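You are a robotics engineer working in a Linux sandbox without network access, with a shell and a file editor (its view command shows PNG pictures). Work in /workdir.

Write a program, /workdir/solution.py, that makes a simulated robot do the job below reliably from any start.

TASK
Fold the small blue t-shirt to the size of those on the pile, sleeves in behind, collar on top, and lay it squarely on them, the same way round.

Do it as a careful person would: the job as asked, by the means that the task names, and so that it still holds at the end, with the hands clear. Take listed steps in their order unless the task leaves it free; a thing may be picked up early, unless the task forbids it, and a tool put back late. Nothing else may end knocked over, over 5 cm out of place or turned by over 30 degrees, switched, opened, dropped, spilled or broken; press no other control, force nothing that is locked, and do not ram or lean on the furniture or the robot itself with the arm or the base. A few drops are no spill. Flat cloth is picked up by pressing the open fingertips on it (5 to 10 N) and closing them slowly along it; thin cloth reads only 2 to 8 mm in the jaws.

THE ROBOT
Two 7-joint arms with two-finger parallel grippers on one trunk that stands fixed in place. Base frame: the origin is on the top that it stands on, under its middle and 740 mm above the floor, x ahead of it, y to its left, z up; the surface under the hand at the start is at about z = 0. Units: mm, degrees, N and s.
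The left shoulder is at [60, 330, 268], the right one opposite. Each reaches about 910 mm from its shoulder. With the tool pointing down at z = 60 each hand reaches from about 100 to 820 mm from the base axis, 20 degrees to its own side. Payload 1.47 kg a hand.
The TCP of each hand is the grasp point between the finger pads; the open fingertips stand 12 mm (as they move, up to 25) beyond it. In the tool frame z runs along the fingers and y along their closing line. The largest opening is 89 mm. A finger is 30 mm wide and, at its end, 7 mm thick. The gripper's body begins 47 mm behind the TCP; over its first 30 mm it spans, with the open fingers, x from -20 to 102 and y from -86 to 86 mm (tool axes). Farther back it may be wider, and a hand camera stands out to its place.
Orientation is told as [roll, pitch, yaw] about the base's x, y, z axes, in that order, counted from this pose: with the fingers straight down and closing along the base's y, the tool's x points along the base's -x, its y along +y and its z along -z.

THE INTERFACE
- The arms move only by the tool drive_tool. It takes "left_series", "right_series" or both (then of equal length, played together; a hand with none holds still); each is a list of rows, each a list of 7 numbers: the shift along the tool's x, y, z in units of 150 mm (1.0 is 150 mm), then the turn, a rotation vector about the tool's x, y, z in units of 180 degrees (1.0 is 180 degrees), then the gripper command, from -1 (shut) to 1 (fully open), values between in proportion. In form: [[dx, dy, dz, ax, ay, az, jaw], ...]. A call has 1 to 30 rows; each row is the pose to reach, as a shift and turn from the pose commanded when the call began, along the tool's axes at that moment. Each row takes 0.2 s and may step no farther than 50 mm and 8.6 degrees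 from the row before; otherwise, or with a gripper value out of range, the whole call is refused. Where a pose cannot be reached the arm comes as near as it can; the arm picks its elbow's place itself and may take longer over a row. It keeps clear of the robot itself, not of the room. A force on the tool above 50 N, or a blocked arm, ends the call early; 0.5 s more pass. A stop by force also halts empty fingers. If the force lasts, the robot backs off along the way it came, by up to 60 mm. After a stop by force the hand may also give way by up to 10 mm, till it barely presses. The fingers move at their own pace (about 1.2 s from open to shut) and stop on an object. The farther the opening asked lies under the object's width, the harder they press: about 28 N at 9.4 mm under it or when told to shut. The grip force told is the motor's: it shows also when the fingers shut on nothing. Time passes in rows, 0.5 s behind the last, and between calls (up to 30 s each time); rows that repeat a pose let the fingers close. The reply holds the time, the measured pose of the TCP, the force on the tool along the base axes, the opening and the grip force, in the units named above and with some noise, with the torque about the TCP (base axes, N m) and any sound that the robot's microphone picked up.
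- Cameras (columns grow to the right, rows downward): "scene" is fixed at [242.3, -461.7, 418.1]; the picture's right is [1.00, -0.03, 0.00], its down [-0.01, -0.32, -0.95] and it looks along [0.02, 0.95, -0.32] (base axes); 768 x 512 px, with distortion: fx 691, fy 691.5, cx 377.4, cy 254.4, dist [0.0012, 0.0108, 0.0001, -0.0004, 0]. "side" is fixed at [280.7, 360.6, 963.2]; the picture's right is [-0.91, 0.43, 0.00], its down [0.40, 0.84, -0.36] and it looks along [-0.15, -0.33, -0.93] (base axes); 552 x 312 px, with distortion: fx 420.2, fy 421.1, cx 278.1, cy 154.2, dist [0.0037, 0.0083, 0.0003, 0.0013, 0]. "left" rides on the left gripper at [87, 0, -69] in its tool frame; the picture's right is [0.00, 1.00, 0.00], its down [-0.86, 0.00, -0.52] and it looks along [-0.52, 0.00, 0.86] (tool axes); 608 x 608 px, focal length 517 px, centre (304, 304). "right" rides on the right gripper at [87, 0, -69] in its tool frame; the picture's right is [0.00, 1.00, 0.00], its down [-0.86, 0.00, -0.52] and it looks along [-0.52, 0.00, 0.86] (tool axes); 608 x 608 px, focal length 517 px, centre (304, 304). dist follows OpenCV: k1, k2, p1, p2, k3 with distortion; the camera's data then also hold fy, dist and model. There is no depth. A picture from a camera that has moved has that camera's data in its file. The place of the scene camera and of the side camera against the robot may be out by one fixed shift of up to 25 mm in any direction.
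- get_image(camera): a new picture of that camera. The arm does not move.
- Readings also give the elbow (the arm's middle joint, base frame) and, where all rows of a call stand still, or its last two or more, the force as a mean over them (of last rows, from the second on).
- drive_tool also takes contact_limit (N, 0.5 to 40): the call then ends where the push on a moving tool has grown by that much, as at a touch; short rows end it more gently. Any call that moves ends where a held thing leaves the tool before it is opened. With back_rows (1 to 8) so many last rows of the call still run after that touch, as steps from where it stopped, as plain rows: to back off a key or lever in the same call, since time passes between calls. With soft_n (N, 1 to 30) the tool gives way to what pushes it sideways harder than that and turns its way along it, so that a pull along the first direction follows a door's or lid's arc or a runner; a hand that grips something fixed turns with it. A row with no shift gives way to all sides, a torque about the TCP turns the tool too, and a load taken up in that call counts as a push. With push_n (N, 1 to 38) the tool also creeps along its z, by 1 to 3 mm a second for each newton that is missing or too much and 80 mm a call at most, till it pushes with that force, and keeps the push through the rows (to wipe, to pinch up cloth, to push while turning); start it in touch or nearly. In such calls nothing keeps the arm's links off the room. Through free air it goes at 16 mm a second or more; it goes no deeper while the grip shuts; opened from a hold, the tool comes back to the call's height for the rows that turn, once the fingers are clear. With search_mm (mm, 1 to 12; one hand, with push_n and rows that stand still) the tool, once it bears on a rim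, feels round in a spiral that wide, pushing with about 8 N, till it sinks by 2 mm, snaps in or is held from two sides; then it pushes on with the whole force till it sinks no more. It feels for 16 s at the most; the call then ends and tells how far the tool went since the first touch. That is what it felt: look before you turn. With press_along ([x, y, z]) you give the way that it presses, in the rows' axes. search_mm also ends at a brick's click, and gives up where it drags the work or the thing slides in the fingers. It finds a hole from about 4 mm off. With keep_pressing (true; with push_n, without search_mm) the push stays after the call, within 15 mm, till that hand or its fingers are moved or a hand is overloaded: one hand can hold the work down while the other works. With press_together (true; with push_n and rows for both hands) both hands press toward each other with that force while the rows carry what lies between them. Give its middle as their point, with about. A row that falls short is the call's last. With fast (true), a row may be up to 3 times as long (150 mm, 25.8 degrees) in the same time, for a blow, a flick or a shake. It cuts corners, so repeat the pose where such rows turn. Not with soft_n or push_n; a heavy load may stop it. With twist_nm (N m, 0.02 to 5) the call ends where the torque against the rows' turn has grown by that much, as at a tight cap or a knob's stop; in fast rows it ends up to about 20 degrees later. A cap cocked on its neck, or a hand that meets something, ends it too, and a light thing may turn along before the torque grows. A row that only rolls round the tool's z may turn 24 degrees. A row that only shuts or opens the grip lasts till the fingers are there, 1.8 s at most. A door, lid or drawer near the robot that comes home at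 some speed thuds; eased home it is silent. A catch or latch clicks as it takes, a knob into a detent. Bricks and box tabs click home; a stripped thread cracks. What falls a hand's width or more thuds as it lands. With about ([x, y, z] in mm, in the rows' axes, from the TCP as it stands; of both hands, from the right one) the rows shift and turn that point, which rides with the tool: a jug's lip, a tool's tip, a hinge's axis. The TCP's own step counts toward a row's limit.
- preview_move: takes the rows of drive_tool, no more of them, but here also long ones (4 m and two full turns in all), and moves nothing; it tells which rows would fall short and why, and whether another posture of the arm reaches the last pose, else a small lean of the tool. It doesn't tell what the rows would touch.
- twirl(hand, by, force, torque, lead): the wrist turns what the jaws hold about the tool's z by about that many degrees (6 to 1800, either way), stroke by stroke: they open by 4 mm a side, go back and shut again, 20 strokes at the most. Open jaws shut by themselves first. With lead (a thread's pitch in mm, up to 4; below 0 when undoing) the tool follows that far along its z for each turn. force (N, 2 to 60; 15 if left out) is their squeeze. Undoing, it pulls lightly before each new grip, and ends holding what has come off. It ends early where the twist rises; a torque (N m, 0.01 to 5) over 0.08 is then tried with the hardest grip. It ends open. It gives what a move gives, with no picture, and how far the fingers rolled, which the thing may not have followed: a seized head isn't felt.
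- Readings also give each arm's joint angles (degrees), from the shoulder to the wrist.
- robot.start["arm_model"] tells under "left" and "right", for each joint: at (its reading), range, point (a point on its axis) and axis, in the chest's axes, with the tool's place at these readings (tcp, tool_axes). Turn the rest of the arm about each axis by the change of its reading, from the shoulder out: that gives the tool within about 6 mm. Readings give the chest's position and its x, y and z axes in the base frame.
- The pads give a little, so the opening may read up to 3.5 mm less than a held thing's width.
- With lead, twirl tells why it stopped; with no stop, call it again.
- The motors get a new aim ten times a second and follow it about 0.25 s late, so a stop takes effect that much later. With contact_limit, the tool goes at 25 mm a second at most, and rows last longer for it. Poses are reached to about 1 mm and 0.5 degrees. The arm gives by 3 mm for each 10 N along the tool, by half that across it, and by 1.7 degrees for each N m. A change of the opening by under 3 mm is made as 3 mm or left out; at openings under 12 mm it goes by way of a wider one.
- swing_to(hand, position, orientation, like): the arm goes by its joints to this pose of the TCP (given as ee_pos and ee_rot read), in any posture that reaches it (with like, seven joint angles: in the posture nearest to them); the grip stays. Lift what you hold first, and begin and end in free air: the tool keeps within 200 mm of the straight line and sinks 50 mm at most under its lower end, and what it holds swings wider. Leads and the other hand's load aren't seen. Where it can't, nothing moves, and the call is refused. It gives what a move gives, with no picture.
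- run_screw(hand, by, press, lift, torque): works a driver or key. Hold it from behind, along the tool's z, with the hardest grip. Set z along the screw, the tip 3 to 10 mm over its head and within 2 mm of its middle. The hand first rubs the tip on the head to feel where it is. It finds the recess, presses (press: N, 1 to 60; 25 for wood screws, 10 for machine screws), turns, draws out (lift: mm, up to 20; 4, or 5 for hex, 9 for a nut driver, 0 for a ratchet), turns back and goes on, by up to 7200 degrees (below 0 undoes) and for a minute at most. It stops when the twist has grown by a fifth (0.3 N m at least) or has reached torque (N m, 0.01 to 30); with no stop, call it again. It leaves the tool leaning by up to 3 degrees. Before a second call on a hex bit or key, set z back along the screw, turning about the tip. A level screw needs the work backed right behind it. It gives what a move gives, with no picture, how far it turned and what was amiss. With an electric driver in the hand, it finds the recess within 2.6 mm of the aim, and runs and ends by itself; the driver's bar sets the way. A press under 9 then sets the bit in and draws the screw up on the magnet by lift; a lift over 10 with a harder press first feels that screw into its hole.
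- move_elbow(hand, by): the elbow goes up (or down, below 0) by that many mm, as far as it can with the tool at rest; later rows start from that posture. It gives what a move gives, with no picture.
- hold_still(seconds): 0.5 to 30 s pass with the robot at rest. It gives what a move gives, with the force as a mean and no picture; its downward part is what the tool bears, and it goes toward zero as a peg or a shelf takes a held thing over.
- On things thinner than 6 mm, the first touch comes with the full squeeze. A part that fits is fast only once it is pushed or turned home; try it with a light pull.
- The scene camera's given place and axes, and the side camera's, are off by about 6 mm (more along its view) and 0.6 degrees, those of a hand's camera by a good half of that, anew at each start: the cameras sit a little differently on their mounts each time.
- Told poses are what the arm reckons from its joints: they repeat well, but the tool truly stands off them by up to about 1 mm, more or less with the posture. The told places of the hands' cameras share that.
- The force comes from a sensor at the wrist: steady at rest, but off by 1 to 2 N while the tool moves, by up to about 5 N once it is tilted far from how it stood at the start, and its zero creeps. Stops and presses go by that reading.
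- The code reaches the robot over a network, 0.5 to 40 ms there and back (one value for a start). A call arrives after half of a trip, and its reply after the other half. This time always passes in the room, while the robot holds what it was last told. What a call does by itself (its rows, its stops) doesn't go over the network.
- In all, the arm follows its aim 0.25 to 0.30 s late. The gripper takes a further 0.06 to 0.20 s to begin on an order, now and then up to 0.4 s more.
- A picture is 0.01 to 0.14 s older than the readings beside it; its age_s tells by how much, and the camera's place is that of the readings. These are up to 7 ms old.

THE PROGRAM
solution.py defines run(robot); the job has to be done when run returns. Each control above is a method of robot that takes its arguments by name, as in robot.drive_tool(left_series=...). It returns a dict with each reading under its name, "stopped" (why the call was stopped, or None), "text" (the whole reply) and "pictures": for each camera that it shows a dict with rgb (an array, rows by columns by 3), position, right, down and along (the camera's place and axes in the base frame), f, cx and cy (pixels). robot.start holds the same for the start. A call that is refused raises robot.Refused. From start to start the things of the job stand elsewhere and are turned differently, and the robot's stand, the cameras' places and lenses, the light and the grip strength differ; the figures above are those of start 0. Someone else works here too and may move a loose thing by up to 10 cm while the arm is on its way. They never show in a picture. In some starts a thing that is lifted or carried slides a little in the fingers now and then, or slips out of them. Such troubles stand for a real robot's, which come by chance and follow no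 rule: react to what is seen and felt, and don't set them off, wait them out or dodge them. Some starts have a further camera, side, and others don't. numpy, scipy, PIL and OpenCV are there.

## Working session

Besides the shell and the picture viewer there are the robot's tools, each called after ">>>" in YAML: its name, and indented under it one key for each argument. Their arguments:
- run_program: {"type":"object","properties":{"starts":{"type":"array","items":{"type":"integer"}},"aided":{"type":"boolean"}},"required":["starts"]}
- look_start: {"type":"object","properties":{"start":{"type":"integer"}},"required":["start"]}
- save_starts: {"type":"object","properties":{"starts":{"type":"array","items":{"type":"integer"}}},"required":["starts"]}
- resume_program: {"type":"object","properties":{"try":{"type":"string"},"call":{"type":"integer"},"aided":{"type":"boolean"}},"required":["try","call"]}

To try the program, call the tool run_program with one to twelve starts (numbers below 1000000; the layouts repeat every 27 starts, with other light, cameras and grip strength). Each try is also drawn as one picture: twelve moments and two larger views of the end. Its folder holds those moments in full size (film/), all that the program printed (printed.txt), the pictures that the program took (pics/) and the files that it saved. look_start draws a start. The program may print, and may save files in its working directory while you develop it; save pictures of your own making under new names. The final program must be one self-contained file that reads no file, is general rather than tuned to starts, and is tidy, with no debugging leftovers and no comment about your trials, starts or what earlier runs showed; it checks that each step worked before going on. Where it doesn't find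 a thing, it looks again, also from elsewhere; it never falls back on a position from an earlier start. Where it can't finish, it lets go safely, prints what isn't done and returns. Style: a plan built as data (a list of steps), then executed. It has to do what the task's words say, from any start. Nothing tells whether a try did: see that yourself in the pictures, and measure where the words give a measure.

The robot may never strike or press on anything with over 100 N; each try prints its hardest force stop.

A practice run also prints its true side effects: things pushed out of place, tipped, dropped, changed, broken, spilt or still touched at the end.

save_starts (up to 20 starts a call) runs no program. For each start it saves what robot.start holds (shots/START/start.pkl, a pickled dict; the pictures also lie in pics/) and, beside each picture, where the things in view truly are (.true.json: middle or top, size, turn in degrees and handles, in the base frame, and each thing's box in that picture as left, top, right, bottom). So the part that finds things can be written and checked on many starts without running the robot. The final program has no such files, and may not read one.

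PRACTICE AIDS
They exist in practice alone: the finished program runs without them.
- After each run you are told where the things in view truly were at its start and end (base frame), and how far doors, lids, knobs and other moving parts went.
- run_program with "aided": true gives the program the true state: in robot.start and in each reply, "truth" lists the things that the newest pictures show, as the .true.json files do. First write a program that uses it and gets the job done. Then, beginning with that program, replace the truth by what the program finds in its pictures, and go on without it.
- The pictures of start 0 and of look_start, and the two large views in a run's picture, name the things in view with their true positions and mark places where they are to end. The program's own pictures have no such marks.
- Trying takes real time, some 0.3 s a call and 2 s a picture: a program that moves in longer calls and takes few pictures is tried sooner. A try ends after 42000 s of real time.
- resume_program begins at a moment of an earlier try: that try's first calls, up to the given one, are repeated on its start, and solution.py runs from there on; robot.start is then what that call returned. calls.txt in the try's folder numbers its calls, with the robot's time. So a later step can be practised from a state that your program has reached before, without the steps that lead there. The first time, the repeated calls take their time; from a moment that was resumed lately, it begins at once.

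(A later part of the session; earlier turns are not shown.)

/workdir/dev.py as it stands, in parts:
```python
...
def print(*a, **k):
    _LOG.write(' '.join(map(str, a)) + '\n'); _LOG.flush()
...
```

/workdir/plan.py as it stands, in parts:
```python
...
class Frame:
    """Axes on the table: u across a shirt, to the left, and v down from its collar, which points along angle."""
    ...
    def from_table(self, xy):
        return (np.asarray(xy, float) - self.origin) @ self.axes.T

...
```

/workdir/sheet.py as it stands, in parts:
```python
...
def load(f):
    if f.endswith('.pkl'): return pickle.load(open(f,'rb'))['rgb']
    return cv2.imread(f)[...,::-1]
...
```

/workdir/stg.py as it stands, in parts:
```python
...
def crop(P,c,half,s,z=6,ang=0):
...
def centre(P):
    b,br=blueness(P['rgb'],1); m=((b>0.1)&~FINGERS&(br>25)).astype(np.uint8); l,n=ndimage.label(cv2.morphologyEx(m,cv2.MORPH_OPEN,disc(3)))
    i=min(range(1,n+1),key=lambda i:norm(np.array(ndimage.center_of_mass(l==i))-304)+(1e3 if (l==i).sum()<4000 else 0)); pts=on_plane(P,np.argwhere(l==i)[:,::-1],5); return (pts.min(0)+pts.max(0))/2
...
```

View /workdir/tmp/s.png

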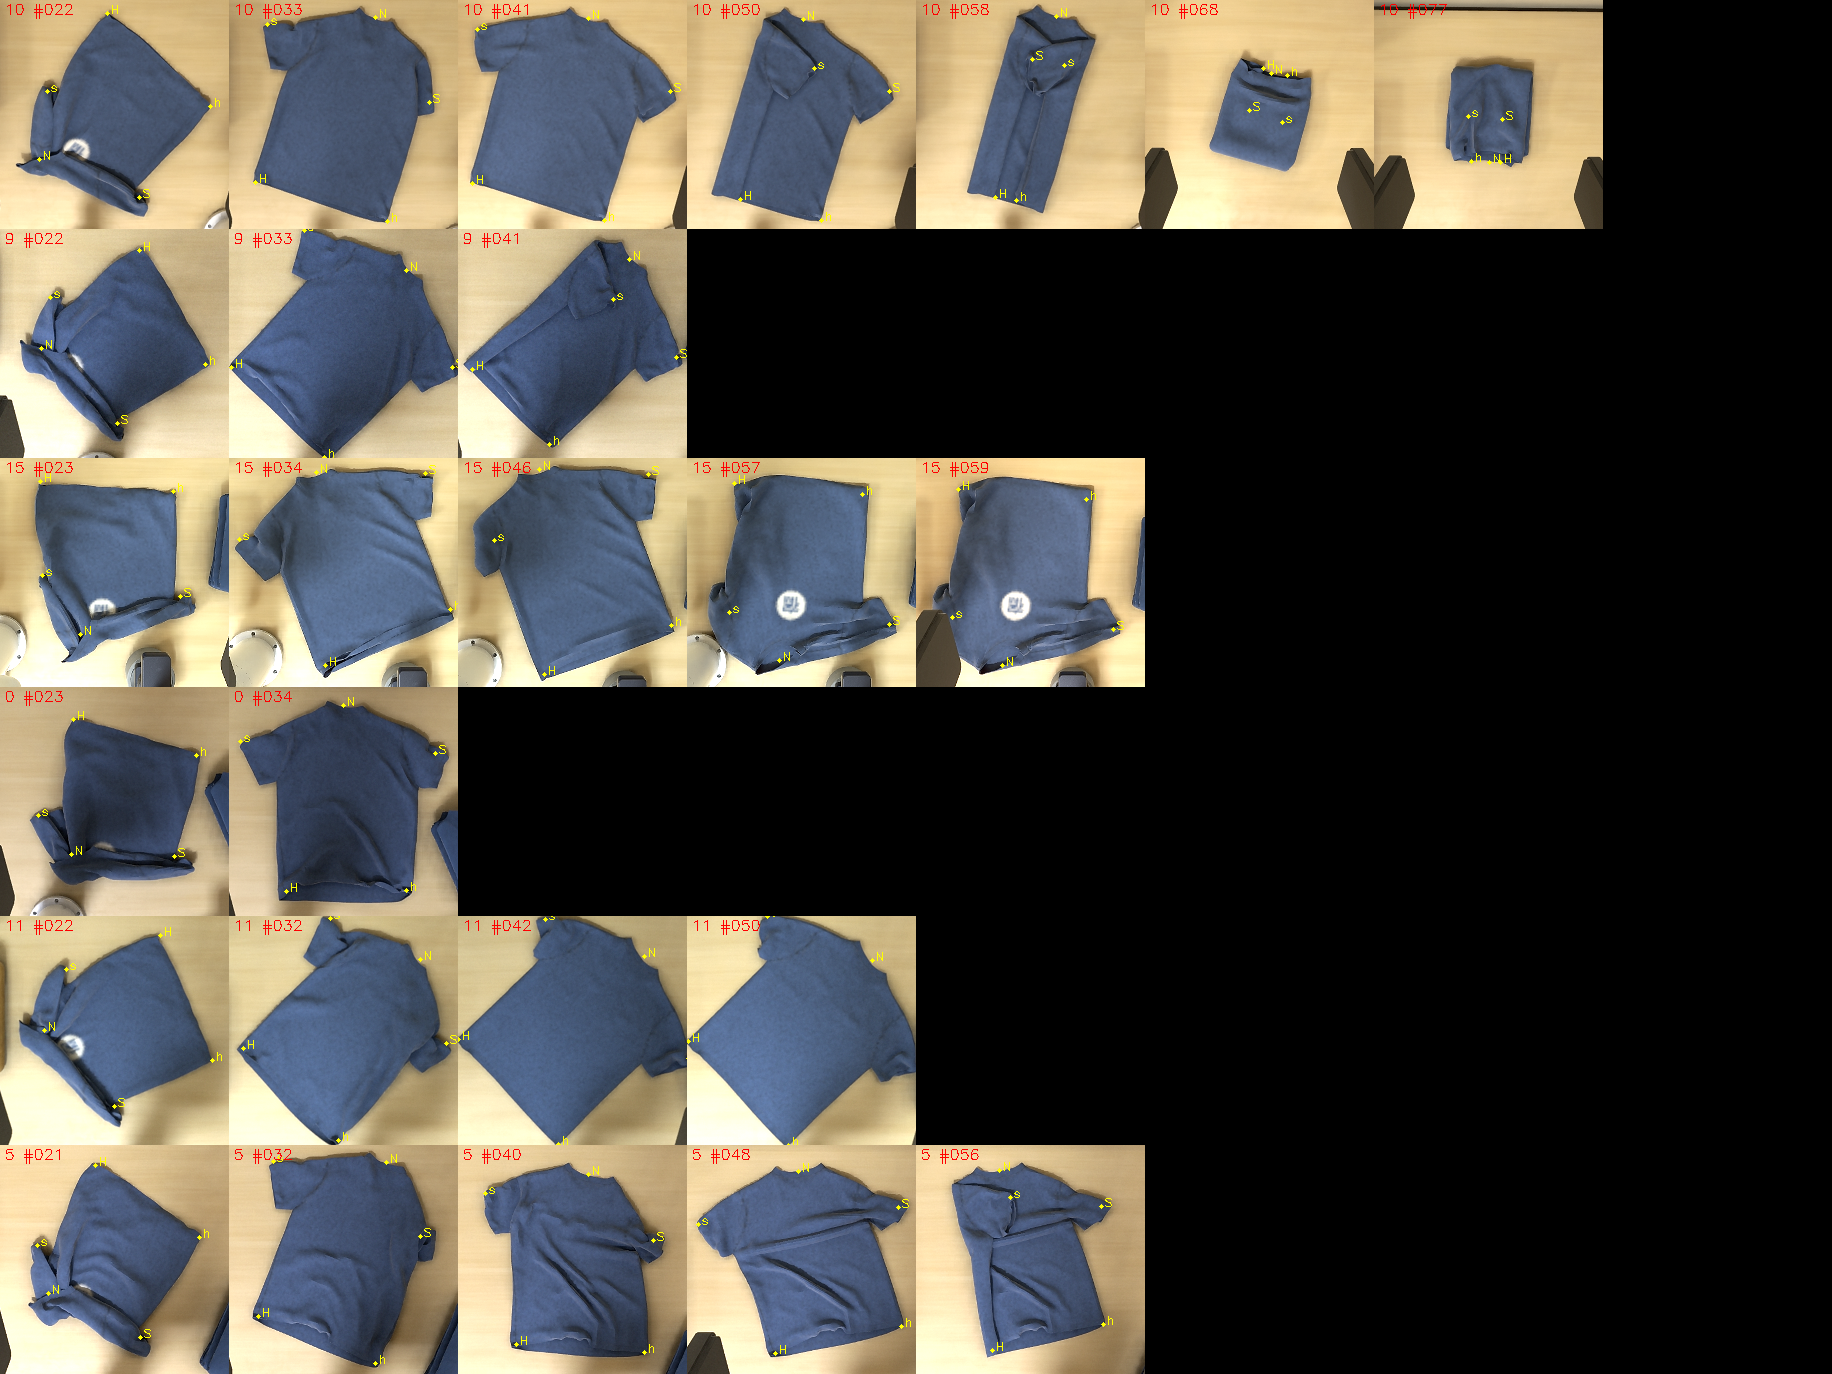

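View /workdir/runs/014_start10/film.png

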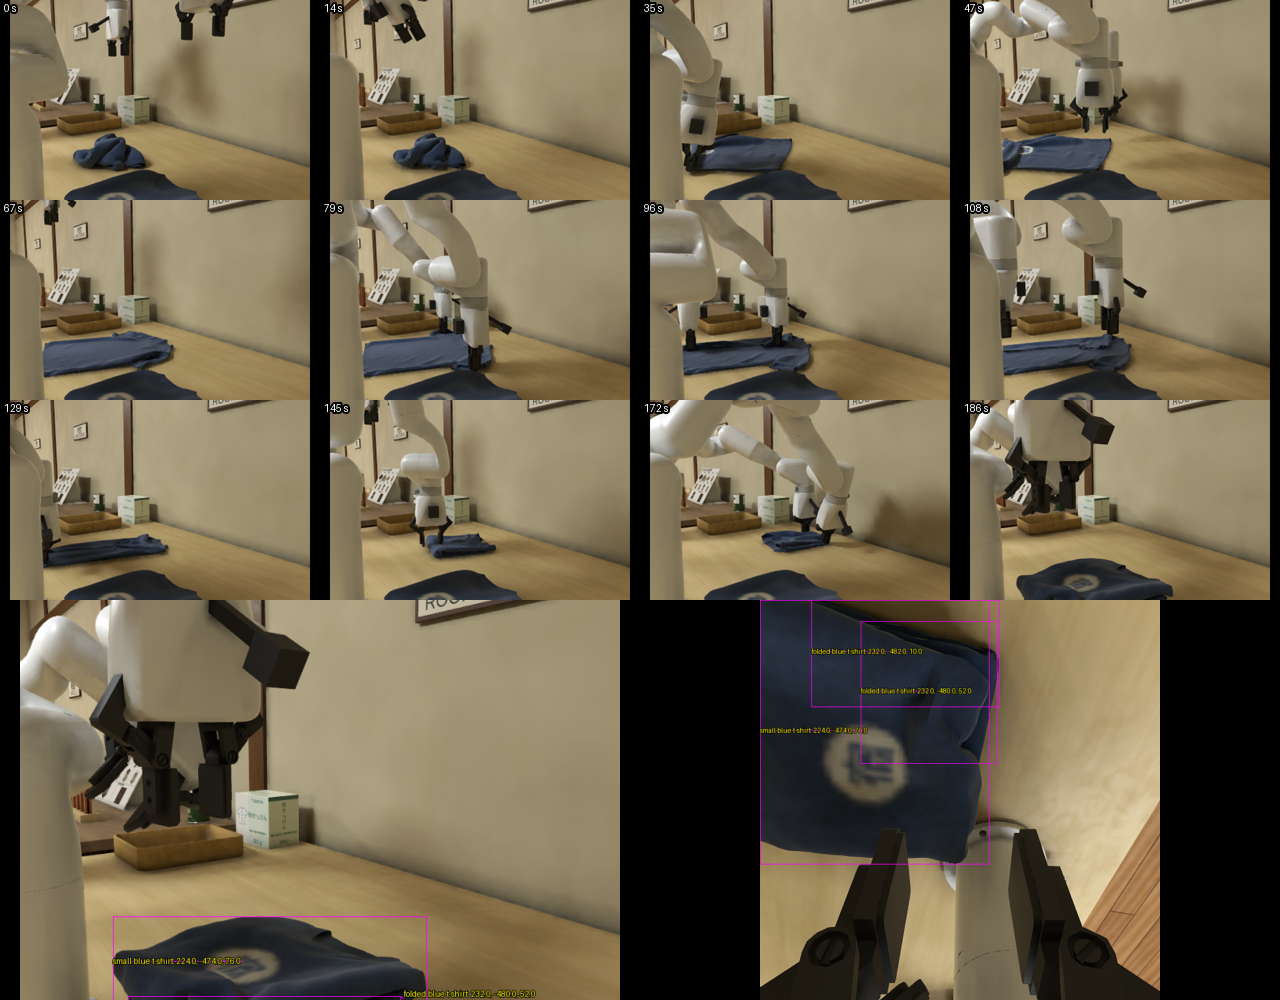

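```bash
cd /workdir; ls runs/014_start10 runs/014_start10/film runs/014_start10/pics | head -80; sed -n '/STEP fold the hem/,$p' runs/014_start10/log.txt | cut -c1-260 | grep -v 'travel\|pic ' | head -60
```

```text
runs/014_start10:
calls.txt
film
film.png
log.txt
pics
printed.txt
solution.py
v_002_survey_left.pkl
v_003_survey_right.pkl
v_005_survey_left.pkl
v_007_find_pile_right.pkl
v_009_find_pile_right.pkl
v_011_find_shirt_right.pkl
v_022_find_shirt_right.pkl
v_033_find_shirt_right.pkl
v_041_find_shirt_right.pkl
v_050_find_shirt_right.pkl
v_058_find_shirt_right.pkl
v_068_find_shirt_right.pkl
v_077_find_shirt_right.pkl
v_079_find_pile_right.pkl
v_084_stack_scene.pkl

runs/014_start10/film:
00_0s.png
01_14s.png
02_35s.png
03_47s.png
04_67s.png
05_79s.png
06_96s.png
07_108s.png
08_129s.png
09_145s.png
10_172s.png
11_186s.png

runs/014_start10/pics:
000_left.json
000_left.png
000_right.json
000_right.png
000_scene.json
000_scene.png
000_side.json
000_side.png
002_left.json
002_left.png
003_right.json
003_right.png
005_left.json
005_left.png
009_right.json
009_right.png
012_right.json
012_right.png
015_right.json
015_right.png
035_right.json
035_right.png
054_right.json
054_right.png
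069_right.json
069_right.png
089_right.json
089_right.png
111_right.json
111_right.png
128_right.json
128_right.png
143_right.json
143_right.png
147_right.json
147_right.png
155_scene.json
155_scene.png
STEP fold the hem up
FIT 22 {'left': [[196, 57, 24, 74, 0, 0, 0], [596, -56, 48, 74, 0, 0, 30]], 'right': [[162, -66, 24, -93, 0, 0, 0], [560, -178, 48, -106, 0, 0, 30]]}
      T [173 -29 15] [179 18 15] [472 -136 19] [486 -63 26] [582 -117 2] 0.52 30.0 q [-9 -66 67 152 59 79 90] [2 -65 63 156 56 77 117]
#60 [2593s t=126.8] pinch n=3 l:[195 58 39.4] [0 -0 -106] F[0.1, -0.4, 0.2] o41.5 g0.1 r:[162 -66 40.0] [0 0 87] F[-0.2, -0.2, 0.2] o41.9 g0.2
      T [173 -29 15] [179 18 15] [472 -136 19] [486 -63 26] [582 -117 2] 0.52 30.0 q [-14 -64 87 156 76 67 86] [4 -31 76 163 53 39 125]
#61 [2654s t=129.4] pinch n=5 l:[195 57 28.5] [0 -0 -106] F[0.2, -0.9, 7.9] o4.0 g27.7 r:[162 -65 28.8] [-0 0 87] F[0.7, -1.0, 7.8] o3.1 g28.1
      T [159 -30 20] [174 36 20] [458 -133 19] [471 -60 26] [570 -113 2] 0.51 30.0 q [-16 -63 90 156 78 66 85] [0 -28 81 163 54 35 125]
#62 [2751s t=133.2] put_down n=15 l:[561 -45 45.8] [-0 0 -106] F[-0.4, -1.0, 0.1] o4.0 g28.2 r:[525 -170 46.2] [0 0 74] F[-0.1, 0.2, 0.8] o3.1 g28.1
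      T [541 -139 38] [545 -77 41] [465 -137 15] [492 -65 17] [572 -114 2] 0.25 41.0 q [-100 -68 111 82 64 74 80] [-27 30 47 122 -33 42 148]
#63 [2810s t=135.5] put_down n=5 l:[596 -56 156.0] [-0 0 -106] F[0.1, -0.4, -0.1] o30.1 g0.0 r:[560 -180 155.7] [0 0 74] F[0.1, 0.0, -0.2] o30.1 g0.1
      T [568 -149 9] [583 -95 17] [464 -137 15] [490 -65 18] [572 -114 2] 0.27 36.0 q [-110 -64 108 64 59 87 86] [-32 23 54 110 -22 58 138]
      T [568 -149 9] [583 -95 17] [464 -137 15] [490 -65 18] [572 -114 2] 0.27 36.0 q [-43 -39 21 104 14 113 -21] [-25 -36 12 105 8 110 -12]
#65 [2822s t=139.4] straighten n=0 l:[310 330 480.0] [0 0 -180] F[-0.3, -0.4, -0.4] o88.7 g0.1 r:[311 -332 478.7] [-0 -0 180] F[-0.5, -0.2, 0.4] o88.7 g0.0
      T [568 -149 9] [583 -95 17] [464 -137 15] [490 -65 18] [572 -114 2] 0.27 36.0 q [-0 -34 0 105 0 110 -0] [-25 -36 12 105 8 110 -12]
#66 [2826s t=140.6] straighten n=0 l:[310 330 480.2] [0 0 -180] F[-0.1, -0.4, -0.1] o88.7 g0.1 r:[310 -330 480.3] [0 -0 180] F[0.0, -0.5, 0.4] o88.7 g0.0
      T [568 -149 9] [583 -95 17] [464 -137 15] [490 -65 18] [572 -114 2] 0.27 36.0 q [-0 -35 0 105 0 110 -0] [-0 -34 0 105 0 110 -0]
      T [568 -149 9] [583 -95 17] [464 -137 15] [490 -65 18] [572 -114 2] 0.27 36.0 q [-0 -34 0 105 0 110 -0] [-2 -29 34 126 0 52 32]
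FRAME [ 586.7 -112.8] -15.9 L [  81.   83.   81.   85. -299. -299. -299. -299.] R [  99.  103.  103.   99. -299. -299. -299. -299.] top [ 1.  7. 11. 17. 17.  7.  1.  5. 35.] bottom [213. 213. 213. 213. 213. 213. 215. 215. 209.]
STEP turn the folded shirt round
TURN [422.  -87.4] -178.77328831007424
FIT 25 {'right': [[386, -66, 24, 74, 0, 0, 0], [664, -82, 34, -89, 0, 0, 30]]}
      T [568 -149 9] [583 -95 17] [464 -137 15] [490 -65 18] [572 -114 2] 0.27 36.0 q [-0 -34 0 105 0 110 0] [14 -2 25 136 1 46 -37]
#70 [2856s t=145.2] pinch n=3 r:[385 -66 44.5] [-0 0 -106] F[-0.1, -0.1, 0.4] o50.5 g0.2
      T [568 -149 9] [583 -95 17] [464 -137 15] [491 -65 18] [572 -114 2] 0.26 36.0 q [-0 -34 0 105 0 110 0] [14 11 24 140 -8 31 -29]
#71 [2944s t=148.2] pinch n=5 r:[386 -65 30.9] [0 0 -106] F[-1.8, -0.6, 8.1] o3.7 g27.9
      T [559 -151 10] [574 -93 17] [457 -135 15] [482 -63 18] [565 -113 2] 0.25 39.0 q [-0 -34 0 105 0 110 0] [15 13 23 140 -11 28 -27]
#72 [3109s t=154.4] put_down n=28 r:[628 -84 33.6] [0 0 91] F[-1.2, -1.0, 3.4] o3.7 g28.7
      T [438 -36 8] [435 -97 13] [538 -28 14] [533 -103 18] [438 -75 2] 0.25 39.0 q [-0 -34 0 105 0 110 0] [32 43 -10 89 9 50 107]
#73 [3158s t=156.6] put_down n=5 r:[664 -83 141.8] [0 0 91] F[-0.1, -0.2, -0.2] o29.4 g0.0
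      T [446 -36 8] [444 -99 13] [545 -28 14] [539 -104 19] [444 -75 2] 0.26 39.0 q [-0 -34 0 105 0 110 0] [30 42 -11 72 8 68 107]
      T [446 -36 8] [444 -99 13] [545 -28 14] [539 -104 19] [444 -75 2] 0.26 39.0 q [-0 -34 0 105 0 110 -0] [31 -36 -15 104 -10 111 15]
#75 [3168s t=160.0] straighten n=0 l:[310 330 480.1] [-0 -0 -180] F[0.1, -0.2, 0.2] o88.7 g0.1 r:[311 -330 480.0] [-0 0 180] F[-0.3, 0.0, 0.1] o88.7 g0.2
      T [446 -36 8] [444 -99 13] [545 -28 14] [539 -104 19] [444 -75 2] 0.26 39.0 q [-0 -34 0 105 0 110 -0] [0 -34 -0 105 0 110 0]
      T [446 -36 8] [444 -99 13] [545 -28 14] [539 -104 19] [444 -75 2] 0.26 39.0 q [-0 -34 0 105 0 110 0] [-2 -19 33 119 -8 51 35]
FRAME [439.5 -67.4] -184.7 L [  87.   87.   87.   85. -299. -299. -299. -299.] R [  93.   95.   91.   89. -299. -299. -299. -299.] top [23.  7.  5.  9. 11.  9.  7. 11. 27.] bottom [207. 209. 211. 217. 223. 219. 215. 215. 213.]
STEP lay the shirt on the pile
      T [446 -36 8] [444 -99 13] [545 -28 14] [539 -104 19] [444 -75 2] 0.26 39.0 q [-0 -34 0 105 0 110 0] [-2 -90 -25 146 -19 90 -16]
FIT 5 {'left': [[652, -16, 24, -95, 0, 0, 0], [136, -403, 123, -89, -48, -28, 30]], 'right': [[641, -156, 28, -95, 2, 21, 0], [122, -544, 112, -89, 0, 0, 30]]}
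      T [446 -36 8] [444 -99 13] [545 -28 14] [539 -104 19] [444 -75 2] 0.26 39.0 q [23 52 14 57 -12 73 -59] [9 27 1 98 25 52 90]
#81 [3217s t=169.2] pinch n=3 l:[652 -15 43.8] [-0 -0 85] F[0.0, -0.4, 0.3] o49.9 g0.0 r:[639 -164 47.7] [-0 -21 85] F[-0.3, 0.4, 0.0] o49.6 g0.1
      T [446 -36 8] [444 -99 13] [544 -28 14] [539 -104 19] [444 -75 2] 0.26 39.0 q [22 57 14 63 -13 62 -59] [8 36 3 101 28 41 84]
#82 [3337s t=172.0] pinch n=5 l:[654 -16 33.9] [-0 0 85] F[0.7, 0.1, 6.5] o4.0 g27.8 r:[642 -157 32.3] [-0 -21 86] F[-1.7, -1.2, 6.8] o5.3 g28.1
      T [463 -28 9] [458 -101 17] [558 -26 14] [553 -103 19] [456 -70 2] 0.26 38.0 q [22 58 14 63 -13 61 -59] [9 38 3 100 29 40 84]
#83 [3658s t=177.8] stack n=22 l:[377 -392 318.8] [2 42 92] F[-0.2, -0.7, -1.1] o3.7 g27.7 r:[380 -538 317.4] [0 -0 91] F[0.1, 0.2, 0.2] o5.3 g28.0
      T [378 -409 109] [365 -562 102] [358 -456 150] [357 -493 179] [370 -466 94] 0.11 325.0 q [46 42 28 63 2 40 -29] [-1 -21 -26 121 -10 79 64]
#85 [3887s t=182.1] put_down n=14 l:[172 -402 120.0] [52 23 102] F[0.6, -0.4, 0.5] o3.1 g27.7 r:[156 -543 110.6] [0 -0 91] F[0.7, 0.0, 0.9] o5.3 g27.8
      T [306 -370 65] [311 -583 69] [294 -457 69] [260 -491 67] [346 -468 64] 0.28 122.0 q [47 68 44 58 18 57 -33] [-29 -50 -42 169 -38 59 52]
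#86 [3954s t=184.4] put_down n=5 l:[136 -403 230.3] [52 23 102] F[0.0, -0.2, 0.3] o30.1 g0.1 r:[121 -544 220.6] [0 -0 91] F[-0.3, -0.3, 0.2] o30.1 g0.1
      T [306 -370 64] [313 -583 69] [295 -456 68] [260 -491 67] [345 -466 64] 0.3 100.0 q [47 58 46 61 19 60 -25] [-32 -63 -31 157 -28 84 45]
PREVIEW left hand would fall short: row 1 (row 1: the arm would meet the other arm; short by 374.0 mm and 49.0 degrees; another posture of the arm reaches the last pose)
right hand would fall short: row 1 (ro
PREVIEW left hand would fall short: row 1, 2, 3 (row 1: the arm would meet the other arm; short by 373.0 mm and 48.0 degrees; another posture of the arm reaches the last pose)
PREVIEW left hand would fall short: row 1 (row 1: the arm would meet the other arm; short by 374.0 mm and 49.0 degrees; another posture of the arm reaches the last pose)
right hand would fall short: row 1 (ro
PREVIEW left hand would fall short: row 1, 2, 3 (row 1: the arm would meet the other arm; short by 373.0 mm and 48.0 degrees; another posture of the arm reaches the last pose)
PREVIEW left hand would fall short: row 1 (row 1: the arm would meet the other arm; short by 374.0 mm and 49.0 degrees; another posture of the arm reaches the last pose)
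right hand would fall short: row 1 (ro
    NOTE left hand out of reach, approached as far as the arm can: row 1 (row 1: the arm would meet the other arm; short by 77.0 mm and 10.0 degrees)
      T [306 -370 64] [313 -583 69] [295 -456 68] [260 -491 67] [345 -466 64] 0.3 100.0 q [44 52 46 68 21 58 -24] [-32 -64 -22 154 -20 88 37]
CRASH Traceback (most recent call last):
```

```bash
cd /workdir; rm -f tmp/s.png; python3 - <<'E'
import cv2,numpy as np
a=cv2.imread('runs/014_start10/pics/155_scene.png'); b=cv2.imread('runs/014_start10/film/11_186s.png')
print(a.shape,b.shape)
g=lambda im:(255*np.clip(im/255.*1.6,0,1)**0.8).astype(np.uint8)
b=cv2.resize(b,(a.shape[1],a.shape[0]))
cv2.imwrite('tmp/s.png',np.hstack([g(a),g(b)]))
E
ls runs/012_start24 | tail -8; ls runs/012_start22 | tail -6
```

```text
(512, 768, 3) (400, 640, 3)
v_040_find_shirt_right.pkl
v_047_find_shirt_left.pkl
v_054_find_shirt_left.pkl
v_061_find_shirt_left.pkl
v_063_find_pile_right.pkl
v_068_stack_scene.pkl
v_072_stack_right.pkl
v_073_stack_scene.pkl
v_056_find_shirt_left.pkl
v_063_find_shirt_left.pkl
v_065_find_pile_right.pkl
v_070_stack_scene.pkl
v_074_stack_right.pkl
v_075_stack_scene.pkl
```

View /workdir/tmp/s.png

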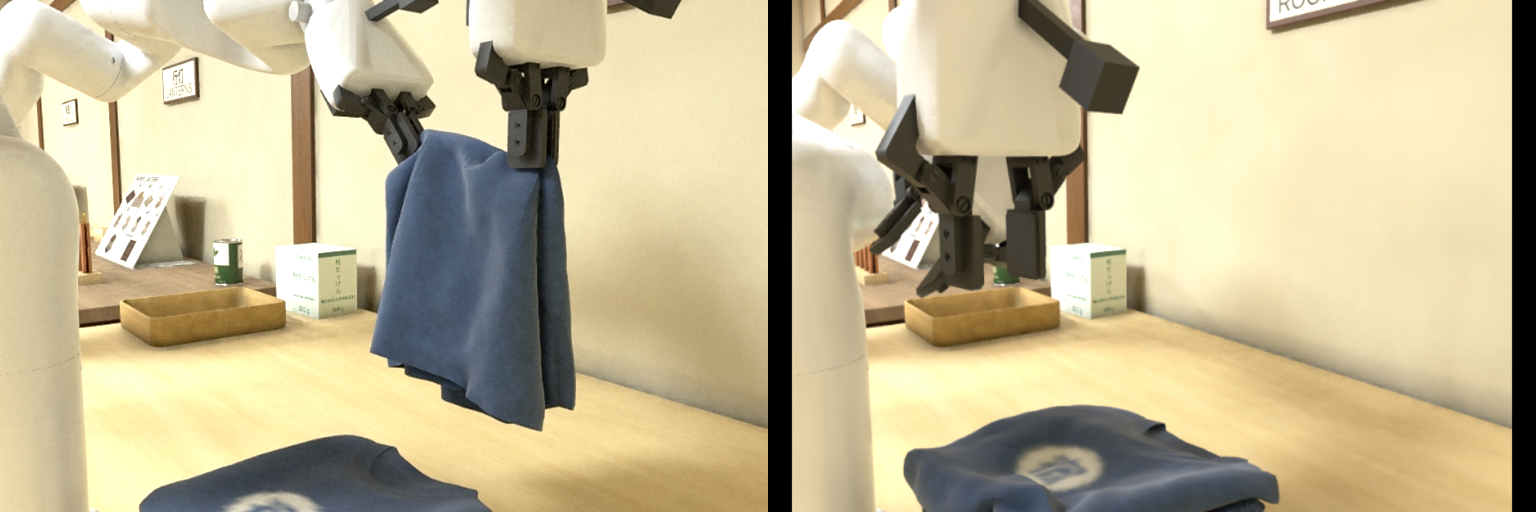

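```bash
cd /workdir; for s in 24 22 9; do echo == $s; sed -n '/STEP fold the hem/,$p' runs/012_start$s/log.txt | grep -A1 'put_down\|stack n\|pinch n=5' | grep -v '^--' | cut -c1-150; done; rm -f tmp/s.png; python3 - <<'E'
import pickle,glob
exec(open('/workdir/stg.py').read().split("if __name__")[0])
rows=[]
for s in (24,22,9):
    fs=sorted(glob.glob(f'/workdir/runs/012_start{s}/v_*stack*'))
    ims=[]
    for f in fs:
        P=pickle.load(open(f,'rb'))
        if 'scene' in f: im=cv2.resize((255*np.clip(P['rgb']/255.*1.5,0,1)**0.8).astype(np.uint8),(600,400))
        else: im=crop(P,centre(P),(200,200),1.0,z=75)
        ims.append(im)
    rows.append(np.hstack(ims))
cv2.imwrite('/workdir/tmp/s.png',np.vstack(rows)[...,::-1])
E
```

```text
== 24
#57 [2641s t=137.6] pinch n=5 l:[566 229 30.1] [-0 0 -77] F[-1.9, 0.3, 7.5] o2.8 g28.0 r:[598 114 28.7] [0 -5 104] F[-1.5, -0.6, 8.0] o2.4 g27.6
      T [590 199 25] [597 144 18] [266 126 13] [297 79 32] [184 72 2] 0.49 41.0 q [7 26 4 118 -4 36 117] [33 59 9 61 -4 58 116]
#58 [2727s t=141.2] put_down n=15 l:[200 140 47.1] [0 -0 -76] F[0.2, 0.2, 0.9] o2.8 g27.9 r:[225 25 45.5] [0 0 103] F[0.0, 0.3, 0.6] o2.4 g28.0
      T [205 99 44] [217 59 38] [258 128 9] [265 68 23] [180 73 2] 0.25 44.0 q [33 -26 28 175 24 31 141] [47 6 18 145 -4 29 144]
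#59 [2786s t=143.5] put_down n=6 l:[170 132 161.2] [-13 2 -80] F[0.1, -0.2, 0.4] o30.0 g0.1 r:[190 17 155.9] [0 0 103] F[0.0, 0.2, 0.3] o29.6 g0.0
      T [185 84 5] [196 50 10] [259 128 10] [268 68 24] [180 74 2] 0.26 42.0 q [34 -42 16 161 22 70 137] [50 -14 20 144 6 50 141]
#66 [2927s t=152.8] pinch n=5 l:[357 181 33.8] [-0 -0 -77] F[-1.7, -0.1, 8.0] o7.2 g28.3 r:[389 58 32.9] [0 -0 103] F[-0.8, -0.2, 8.5] o7.6 g28.0
      T [203 89 5] [214 52 10] [270 130 10] [287 72 24] [193 76 4] 0.24 40.0 q [32 -1 -5 157 0 24 129] [57 25 -8 120 6 36 123]
#67 [3058s t=157.6] stack n=21 l:[489 -192 323.8] [-5 -19 -75] F[0.1, -1.8, -0.4] o6.8 g27.4 r:[519 -327 323.0] [-0 0 104] F[-0.3, 2.0, 0.3] o7.2 g27.
      T [478 -241 119] [503 -303 121] [522 -223 184] [493 -291 181] [530 -251 96] 0.09 327.0 q [40 30 9 66 9 70 150] [40 -5 -38 106 -4 78 80]
#69 [3169s t=161.2] put_down n=15 l:[273 -256 108.1] [0 0 -88] F[0.7, -0.8, 1.2] o6.8 g27.9 r:[299 -387 114.2] [-7 -7 104] F[0.1, 1.1, -0.1] o7.2 g27.
      T [441 -248 75] [454 -338 71] [387 -259 95] [400 -320 67] [476 -276 62] 0.25 116.0 q [64 37 9 86 -6 58 166] [18 -51 -46 170 -32 52 80]
#70 [3211s t=163.2] put_down n=5 l:[238 -264 217.2] [0 0 -91] F[-0.1, 0.2, -0.2] o30.0 g0.0 r:[266 -395 223.7] [-2 -9 104] F[0.2, 0.3, 0.1] o30.0 g0.2
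      T [441 -248 74] [454 -337 70] [385 -257 95] [400 -320 67] [474 -273 63] 0.27 100.0 q [66 31 10 77 -6 73 166] [18 -63 -33 156 -20 82 80]
== 22
#59 [2708s t=133.7] pinch n=5 l:[632 92 29.7] [0 -8 -96] F[-1.3, 0.6, 7.4] o3.1 g27.8 r:[621 -11 29.6] [0 -0 84] F[-0.5, 0.3, 7.3] o3.7 g27.9
      T [642 62 21] [640 27 13] [320 78 12] [323 45 18] [219 72 2] 0.49 37.0 q [11 42 12 92 -1 44 104] [-117 -62 128 77 50 65 101]
#60 [2826s t=138.1] put_down n=15 l:[257 130 46.7] [-0 0 -97] F[0.3, -0.5, 1.1] o3.1 g28.2 r:[242 27 53.0] [-8 -10 84] F[0.2, 0.2, 0.2] o3.1 g27.6
      T [261 99 34] [232 66 35] [309 81 13] [314 48 13] [216 72 2] 0.26 51.0 q [27 -14 22 166 11 28 121] [-26 -32 99 148 63 28 117]
#61 [2883s t=140.2] put_down n=5 l:[221 134 155.8] [-0 0 -97] F[0.0, -0.5, 0.4] o29.9 g0.1 r:[206 32 163.0] [-8 -10 86] F[0.3, 0.1, 0.1] o30.3 g0.1
      T [237 89 7] [231 68 4] [310 80 13] [315 48 14] [216 72 2] 0.26 44.0 q [32 -42 19 163 15 59 122] [2 -44 67 147 48 50 129]
#68 [3000s t=149.8] pinch n=5 l:[419 136 35.6] [0 0 86] F[-1.8, -0.7, 9.2] o6.1 g27.7 r:[411 -10 32.6] [0 -16 86] F[0.1, -1.3, 8.8] o6.8 g27.7
      T [252 89 7] [247 65 6] [321 80 13] [329 46 17] [228 68 2] 0.25 41.0 q [84 17 -53 140 27 32 -85] [17 18 23 137 20 16 114]
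#69 [3133s t=155.6] stack n=22 l:[478 -269 317.9] [-8 30 105] F[0.2, -1.3, -0.6] o5.1 g28.2 r:[524 -415 310.8] [0 0 107] F[-0.3, 1.0, 0.2] o6.5 g28.1
      T [477 -310 122] [500 -397 104] [487 -349 148] [494 -369 167] [526 -347 81] 0.11 318.0 q [80 34 -38 73 32 50 -35] [2 -1 -12 105 -0 77 63]
#71 [3209s t=158.1] put_down n=10 l:[272 -340 107.2] [3 9 107] F[0.3, 0.0, 1.5] o5.1 g28.5 r:[309 -484 105.8] [-3 -10 107] F[0.8, 0.5, 1.2] o6.8 g27.5
      T [420 -319 67] [460 -428 81] [431 -375 71] [412 -402 69] [485 -381 62] 0.28 102.0 q [90 51 -30 70 31 57 -16] [-7 -21 -31 157 -4 48 41]
#72 [3253s t=161.1] put_down n=5 l:[236 -352 214.9] [3 9 107] F[0.1, -0.1, 0.3] o30.3 g0.1 r:[275 -495 215.2] [-3 -10 107] F[0.1, 0.1, 0.2] o29.6 g0.0
      T [420 -319 67] [461 -429 81] [431 -375 70] [412 -402 68] [485 -381 62] 0.3 98.0 q [92 47 -32 59 27 71 -10] [-12 -38 -27 148 -8 73 43]
== 9
#46 [2433s t=110.3] pinch n=5 l:[567 156 32.1] [-0 -30 -106] F[-0.8, 2.4, 7.3] o2.8 g28.2 r:[530 62 30.3] [-0 20 -106] F[0.1, -1.8, 5.4] o2.4 g27.7
      T [570 170 19] [534 75 6] [256 206 10] [258 158 30] [167 207 2] 0.43 46.0 q [1 33 9 109 34 48 58] [26 36 13 109 12 21 -50]
#47 [2557s t=114.4] put_down n=14 l:[237 246 53.7] [-14 -24 -103] F[0.4, 0.4, -0.3] o2.8 g28.3 r:[212 156 53.9] [14 24 -103] F[1.3, -1.1, 0.9] o2.4 g2
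      T [238 262 43] [222 169 31] [248 207 6] [246 152 16] [161 205 2] 0.26 67.0 q [3 -20 3 170 28 52 58] [94 18 -24 135 -54 6 51]
#48 [2608s t=117.0] put_down n=7 l:[206 261 164.8] [-23 -36 -98] F[0.7, 0.0, -0.2] o29.6 g0.2 r:[185 167 159.5] [-4 13 -106] F[0.7, -0.3, 1.0] o30.4 g
      T [197 259 26] [228 169 23] [248 207 8] [247 152 19] [161 205 3] 0.26 65.0 q [-5 -33 -6 161 21 88 58] [53 5 22 127 2 35 -1]
#55 [2718s t=127.1] pinch n=5 l:[382 206 34.6] [0 -8 -107] F[-1.9, -0.3, 9.5] o6.8 g28.5 r:[358 91 33.8] [0 6 73] F[-1.7, 0.7, 8.3] o6.8 g27.7
      T [218 255 27] [243 159 25] [257 204 8] [260 145 23] [171 202 2] 0.25 57.0 q [4 1 15 154 17 26 76] [34 31 24 110 -19 48 176]
#56 [2898s t=132.4] stack n=23 l:[589 -110 337.5] [16 -13 -112] F[-0.3, -0.2, -0.8] o6.4 g27.8 r:[552 -233 336.0] [-0 1 70] F[0.2, 0.1, 0.0] o6.4 g27.
      T [576 -91 142] [527 -204 175] [576 -146 164] [549 -194 189] [601 -185 87] 0.1 338.0 q [19 32 29 65 -9 67 114] [11 5 0 94 -1 82 122]
#58 [3026s t=136.0] put_down n=15 l:[373 -38 104.6] [1 -0 -110] F[1.1, -1.2, 4.2] o6.4 g28.0 r:[332 -155 104.2] [-0 1 70] F[1.2, 0.1, 2.6] o6.4 g27.9
      T [502 -48 33] [418 -193 73] [496 -109 78] [457 -165 63] [556 -165 61] 0.28 104.0 q [23 13 27 124 -9 44 126] [20 -16 14 156 5 40 140]
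#59 [3117s t=139.8] put_down n=5 l:[340 -25 211.9] [0 -0 -110] F[0.1, 0.0, -0.3] o30.4 g0.0 r:[298 -141 213.4] [0 1 70] F[-0.2, -0.3, 0.1] o29.6 g0.0
      T [501 -47 32] [409 -190 72] [483 -102 77] [444 -159 63] [540 -158 64] 0.29 100.0 q [23 -3 29 122 2 60 121] [23 -33 14 148 8 65 141]
```

View /workdir/tmp/s.png

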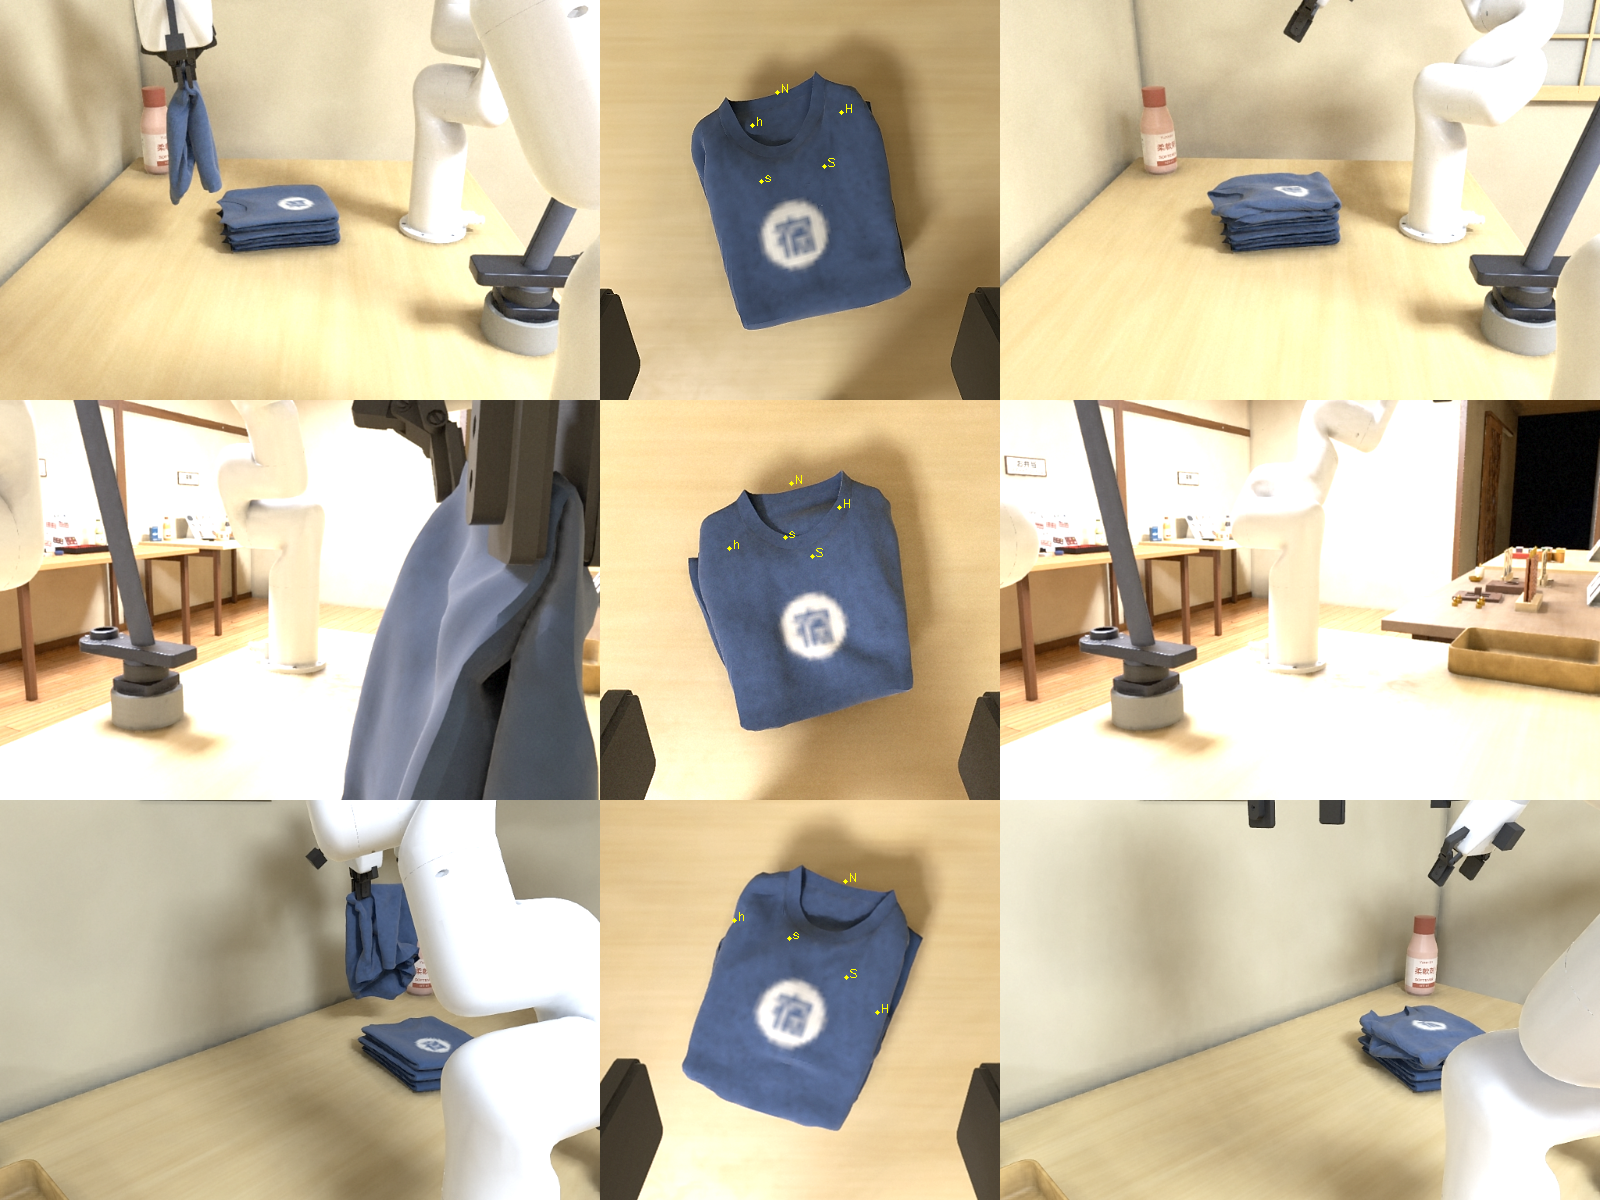

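```bash
cd /workdir; cat > tmp/rel.py <<'E'
"""rel.py RUN start from to: truth in the last printed frame"""
import sys,re
exec(''.join(open('/workdir/'+f).read() for f in('base.py','top.py','plan.py')))
np.set_printoptions(precision=0,suppress=True,linewidth=200)
run,st,a,b=sys.argv[1:5]; F=None; on=False; last=None
for l in open(f'/workdir/runs/{run}_start{st}/log.txt'):
    if l.startswith('STEP') and a in l: on=True
    elif l.startswith('STEP') and b in l: break
    m=re.match(r'STATE .*\[ *([-\d.]+) +([-\d.]+) *\] (-?\d+) misfit',l)
    if m and not on: F=Frame((float(m[1]),float(m[2])),float(m[3]))
    if not on: continue
    if l[:5] in('CUFFS','SIDE ','FRAME'): print(l.strip()[:230])
    if l[0]=='#':
        tag=l.split('] ')[1].split(' l:')[0].split(' r:')[0] if '] ' in l else ''
        P=[(h,F.from_table([float(x),float(y)]),float(z),o) for h,x,y,z,o in re.findall(r' ([lr]):\[(-?\d+) (-?\d+) ([-\d.]+)\] \[[^\]]*\] F\[[^\]]*\] o([-\d.]+)',l)]
    if l.strip().startswith('T ') and ('pinch' in tag or 'put_down' in tag):
        T=np.array([[float(x) for x in p.split()] for p in re.findall(r'\[([^\]]*)\]',l)[:5]])
        print(' ',tag,*[f'{h}{p} z{z:.0f} o{o}' for h,p,z,o in P],'|',*[f'{n}{np.r_[F.from_table(t[:2]),t[2]].round().astype(int)}' for n,t in zip('hHsSN',T)]); tag=''
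E
for s in 12 21 10 3; do echo == $s; python3 tmp/rel.py 014 $s 'draw the sl' 'fold one'; done; grep -v '^#\|^  ' runs/014_start22/log.txt | cut -c1-200 | head -30
```

```text
== 12
CUFFS {1: array([193., 118.]), -1: array([197., 162.])}
  pinch n=3 l[185. 117.] z35 o42.0 r[-190.  161.] z36 o41.7 | h[-154  434   16] H[147 414  16] s[187 122   1] S[-177  130    1] N[-6  3  2]
  pinch n=5 l[184. 117.] z28 o3.6 r[-189.  159.] z27 o3.3 | h[-155  433   16] H[145 414  16] s[185 123   1] S[-194  127    1] N[-7  6  2]
  put_down n=5 l[211. 135.] z32 o3.6 r[-211.  132.] z32 o3.3 | h[-190  396   16] H[110 412  16] s[211 141   5] S[-212  104    1] N[13 17  2]
  put_down n=5 l[242. 150.] z142 o29.7 r[-244.  147.] z141 o30.0 | h[-190  389   16] H[108 421  16] s[243 154   7] S[-193   99    1] N[35 17  2]
FRAME [604.5  13.9] 12.6 L [169. 231. 209. 159. 157. 155. 153. -65.] R [113. 179. 227. 163. 157. 155. 155. 143.] top [31. 17.  9. 13. 11.  9. -3.  7. 19.] bottom [421. 419. 419. 417. 417. 415. 415. 415. 411.]
CUFFS {1: array([231., 116.]), -1: array([219., 164.])}
== 21
CUFFS {1: array([189., 108.]), -1: array([181., 152.])}
  pinch n=3 l[182. 107.] z35 o42.4 r[-178.  151.] z35 o42.0 | h[-141  435   19] H[144 414  17] s[179  75   1] S[-168  118    2] N[-7  7  2]
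  pinch n=5 l[182. 107.] z27 o4.0 r[-178.  149.] z29 o3.6 | h[-141  435   19] H[144 414  17] s[181  74  11] S[-186  119    4] N[-7  8  2]
  put_down n=5 l[212. 132.] z32 o4.0 r[-214.  135.] z32 o3.6 | h[-167  408   19] H[120 414  17] s[212  99  13] S[-225  104    5] N[ 7 25  2]
  put_down n=6 l[244. 148.] z142 o30.0 r[-245.  146.] z145 o29.6 | h[-167  408   19] H[119 413  17] s[237 116   9] S[-228  102    1] N[ 7 21  2]
FRAME [607.4 -17.1] 9.5 L [ 157.  235.  211.  153.  151.  151.  151. -299.] R [ 121.  209.  227.  163.  155.  147.  149. -299.] top [31. 19. 11. 13. 13.  7. -1.  9. 19.] bottom [419. 417. 417. 415. 417. 415. 413. 413. 411.]
CUFFS {1: array([227., 116.]), -1: array([229., 138.])}
== 10
CUFFS {1: array([219., 122.]), -1: array([183., 172.])}
  pinch n=3 l[214. 123.] z36 o41.9 r[-180.  174.] z36 o41.5 | h[-160  433    9] H[146 435  10] s[222  92   2] S[-172  153    1] N[-4  7  2]
  pinch n=5 l[212. 121.] z27 o2.8 r[-180.  172.] z27 o2.8 | h[-161  428    9] H[145 435  10] s[219  94  11] S[-179  150    1] N[ 2 10  2]
  put_down n=5 l[210. 134.] z31 o2.8 r[-213.  132.] z32 o2.8 | h[-161  428    9] H[145 435  10] s[216 106  15] S[-213  110    6] N[ 6 10  2]
  put_down n=6 l[241. 150.] z141 o30.1 r[-244.  143.] z146 o30.1 | h[-161  428    9] H[145 435  10] s[233 105   9] S[-217  111    1] N[6 9 2]
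FRAME [ 592.4 -123.5] -15.4 L [139. 233. 219. 159. 157. 155. 157. 155.] R [135. 215. 223. 163. 159. 159. 155. 155.] top [29. 21.  5. 11.  9.  7. -1. 13. 23.] bottom [435. 435. 435. 433. 433. 431. 429. 429. 429.]
CUFFS {1: array([227., 126.]), -1: array([225., 148.])}
== 3
CUFFS {1: array([205., 108.]), -1: array([195., 146.])}
  pinch n=3 l[196. 108.] z36 o41.7 r[-190.  147.] z34 o42.3 | h[-154  417   22] H[122 412  16] s[187  72   1] S[-195  107    3] N[-6  0  2]
  pinch n=5 l[196. 106.] z27 o2.4 r[-188.  145.] z28 o3.6 | h[-154  417   22] H[123 411  16] s[202  72   3] S[-209  120   11] N[-8  2  2]
  put_down n=4 l[210. 132.] z32 o2.4 r[-211.  134.] z32 o3.6 | h[-169  402   22] H[107 409  16] s[223 103   9] S[-233  110   11] N[ 0 12  3]
  put_down n=5 l[243. 149.] z142 o30.3 r[-243.  150.] z141 o29.7 | h[-169  402   22] H[107 409  16] s[226 101   6] S[-238   97    5] N[ 1 10  2]
FRAME [581.5 147.7] 18.5 L [145. 233. 217. 159. 157. 155. 155. 107.] R [141. 227. 229. 163. 161. 157. 151. 149.] top [31. 21.  9. 13.  9.  5. -3. 11. 23.] bottom [429. 427. 427. 425. 425. 425. 423. 421. 421.]
CUFFS {1: array([233., 114.]), -1: array([233., 138.])}
LAYOUT 22 {'single': 1, 'order': -1, 'radius': 100}
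STEP find the shirt and the pile
PILE [ 362.7 -391.3] 15.825284741438375 180.40959670345651 215.32918700500997 53.687781195186744 0.9298936825752233 wall 786.0
STEP spread the shirt out face down
STATE 33756 up False [183.   51.1] -172 misfit 50.44 sleeves -42.0
SITE [569.4 142.3] 17.491956085115866 [11.2 11.  21.8 25. ]
TIPS [284.8 202. ] [416.7 -26.7] 11.25
FIT 11 {'left': [[295, 185, 24, -60, 0, 0, 0], [113, 134, 37, -73, 0, 13, 30]], 'right': [[405, -11, 24, -53, 0, 0, 0], [194, -117, 33, -73, 0, 0, 30]]}
LAY 0 280 11.25
STATE 93932 up True [500.  149.2] 19 misfit 18.16 sleeves -2.0
HEM True 0 [472.8 -66.6] [489.3 195.8] 11.25
FIT 11 {'left': [[482, 175, 24, -94, 0, 0, 0], [113, 134, 37, -73, 0, 13, 30]], 'right': [[469, -45, 24, -94, 0, 0, 0], [194, -117, 33, -73, 0, 0, 30]]}
LAY 0 238 11.25
STATE 110444 down False [132.4  91.6] -184 misfit 1.96 sleeves -64.0
HEM True 0 [ 533.8 -100.1] [527.  182.9] -68.08561075125104
SITE [167.  30.] 180.0 [25. 25. 25. 25.]
HEM True 180 [ 533.8 -100.1] [527.  182.9] 25.0
FIT 25 {'left': [[524, 162, 24, 91, 0, 0, 0], [603, 164, 33, 90, 0, 0, 30]], 'right': [[531, -79, 24, -89, 0, 0, 0], [603, -104, 33, -90, 0, 0, 30]]}
LAY 0 272 25.0
STATE 132892 down False [590.6 165.5] 26 misfit 1.18 sleeves 58.0
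HEM False 0 [156.5 124.9] [ 248.7 -149.2] -48.62617982890296
HEM False 180 [156.5 124.9] [ 248.7 -149.2] 24.65233311090023
FIT 25 {'left': [[170, 107, 24, 98, 0, 0, 0], [603, 164, 33, 90, 0, 0, 30]], 'right': [[248, -127, 24, -71, 0, 0, 0], [603, -104, 33, -90, 0, 0, 30]]}
LAY 0 262 25.0
STATE 140532 up True [153.8  39.1] -181 misfit 0.48 sleeves 68.0
CRASH Traceback (most recent call last):
<run_path>.Setback: the shirt does not lie flat
```

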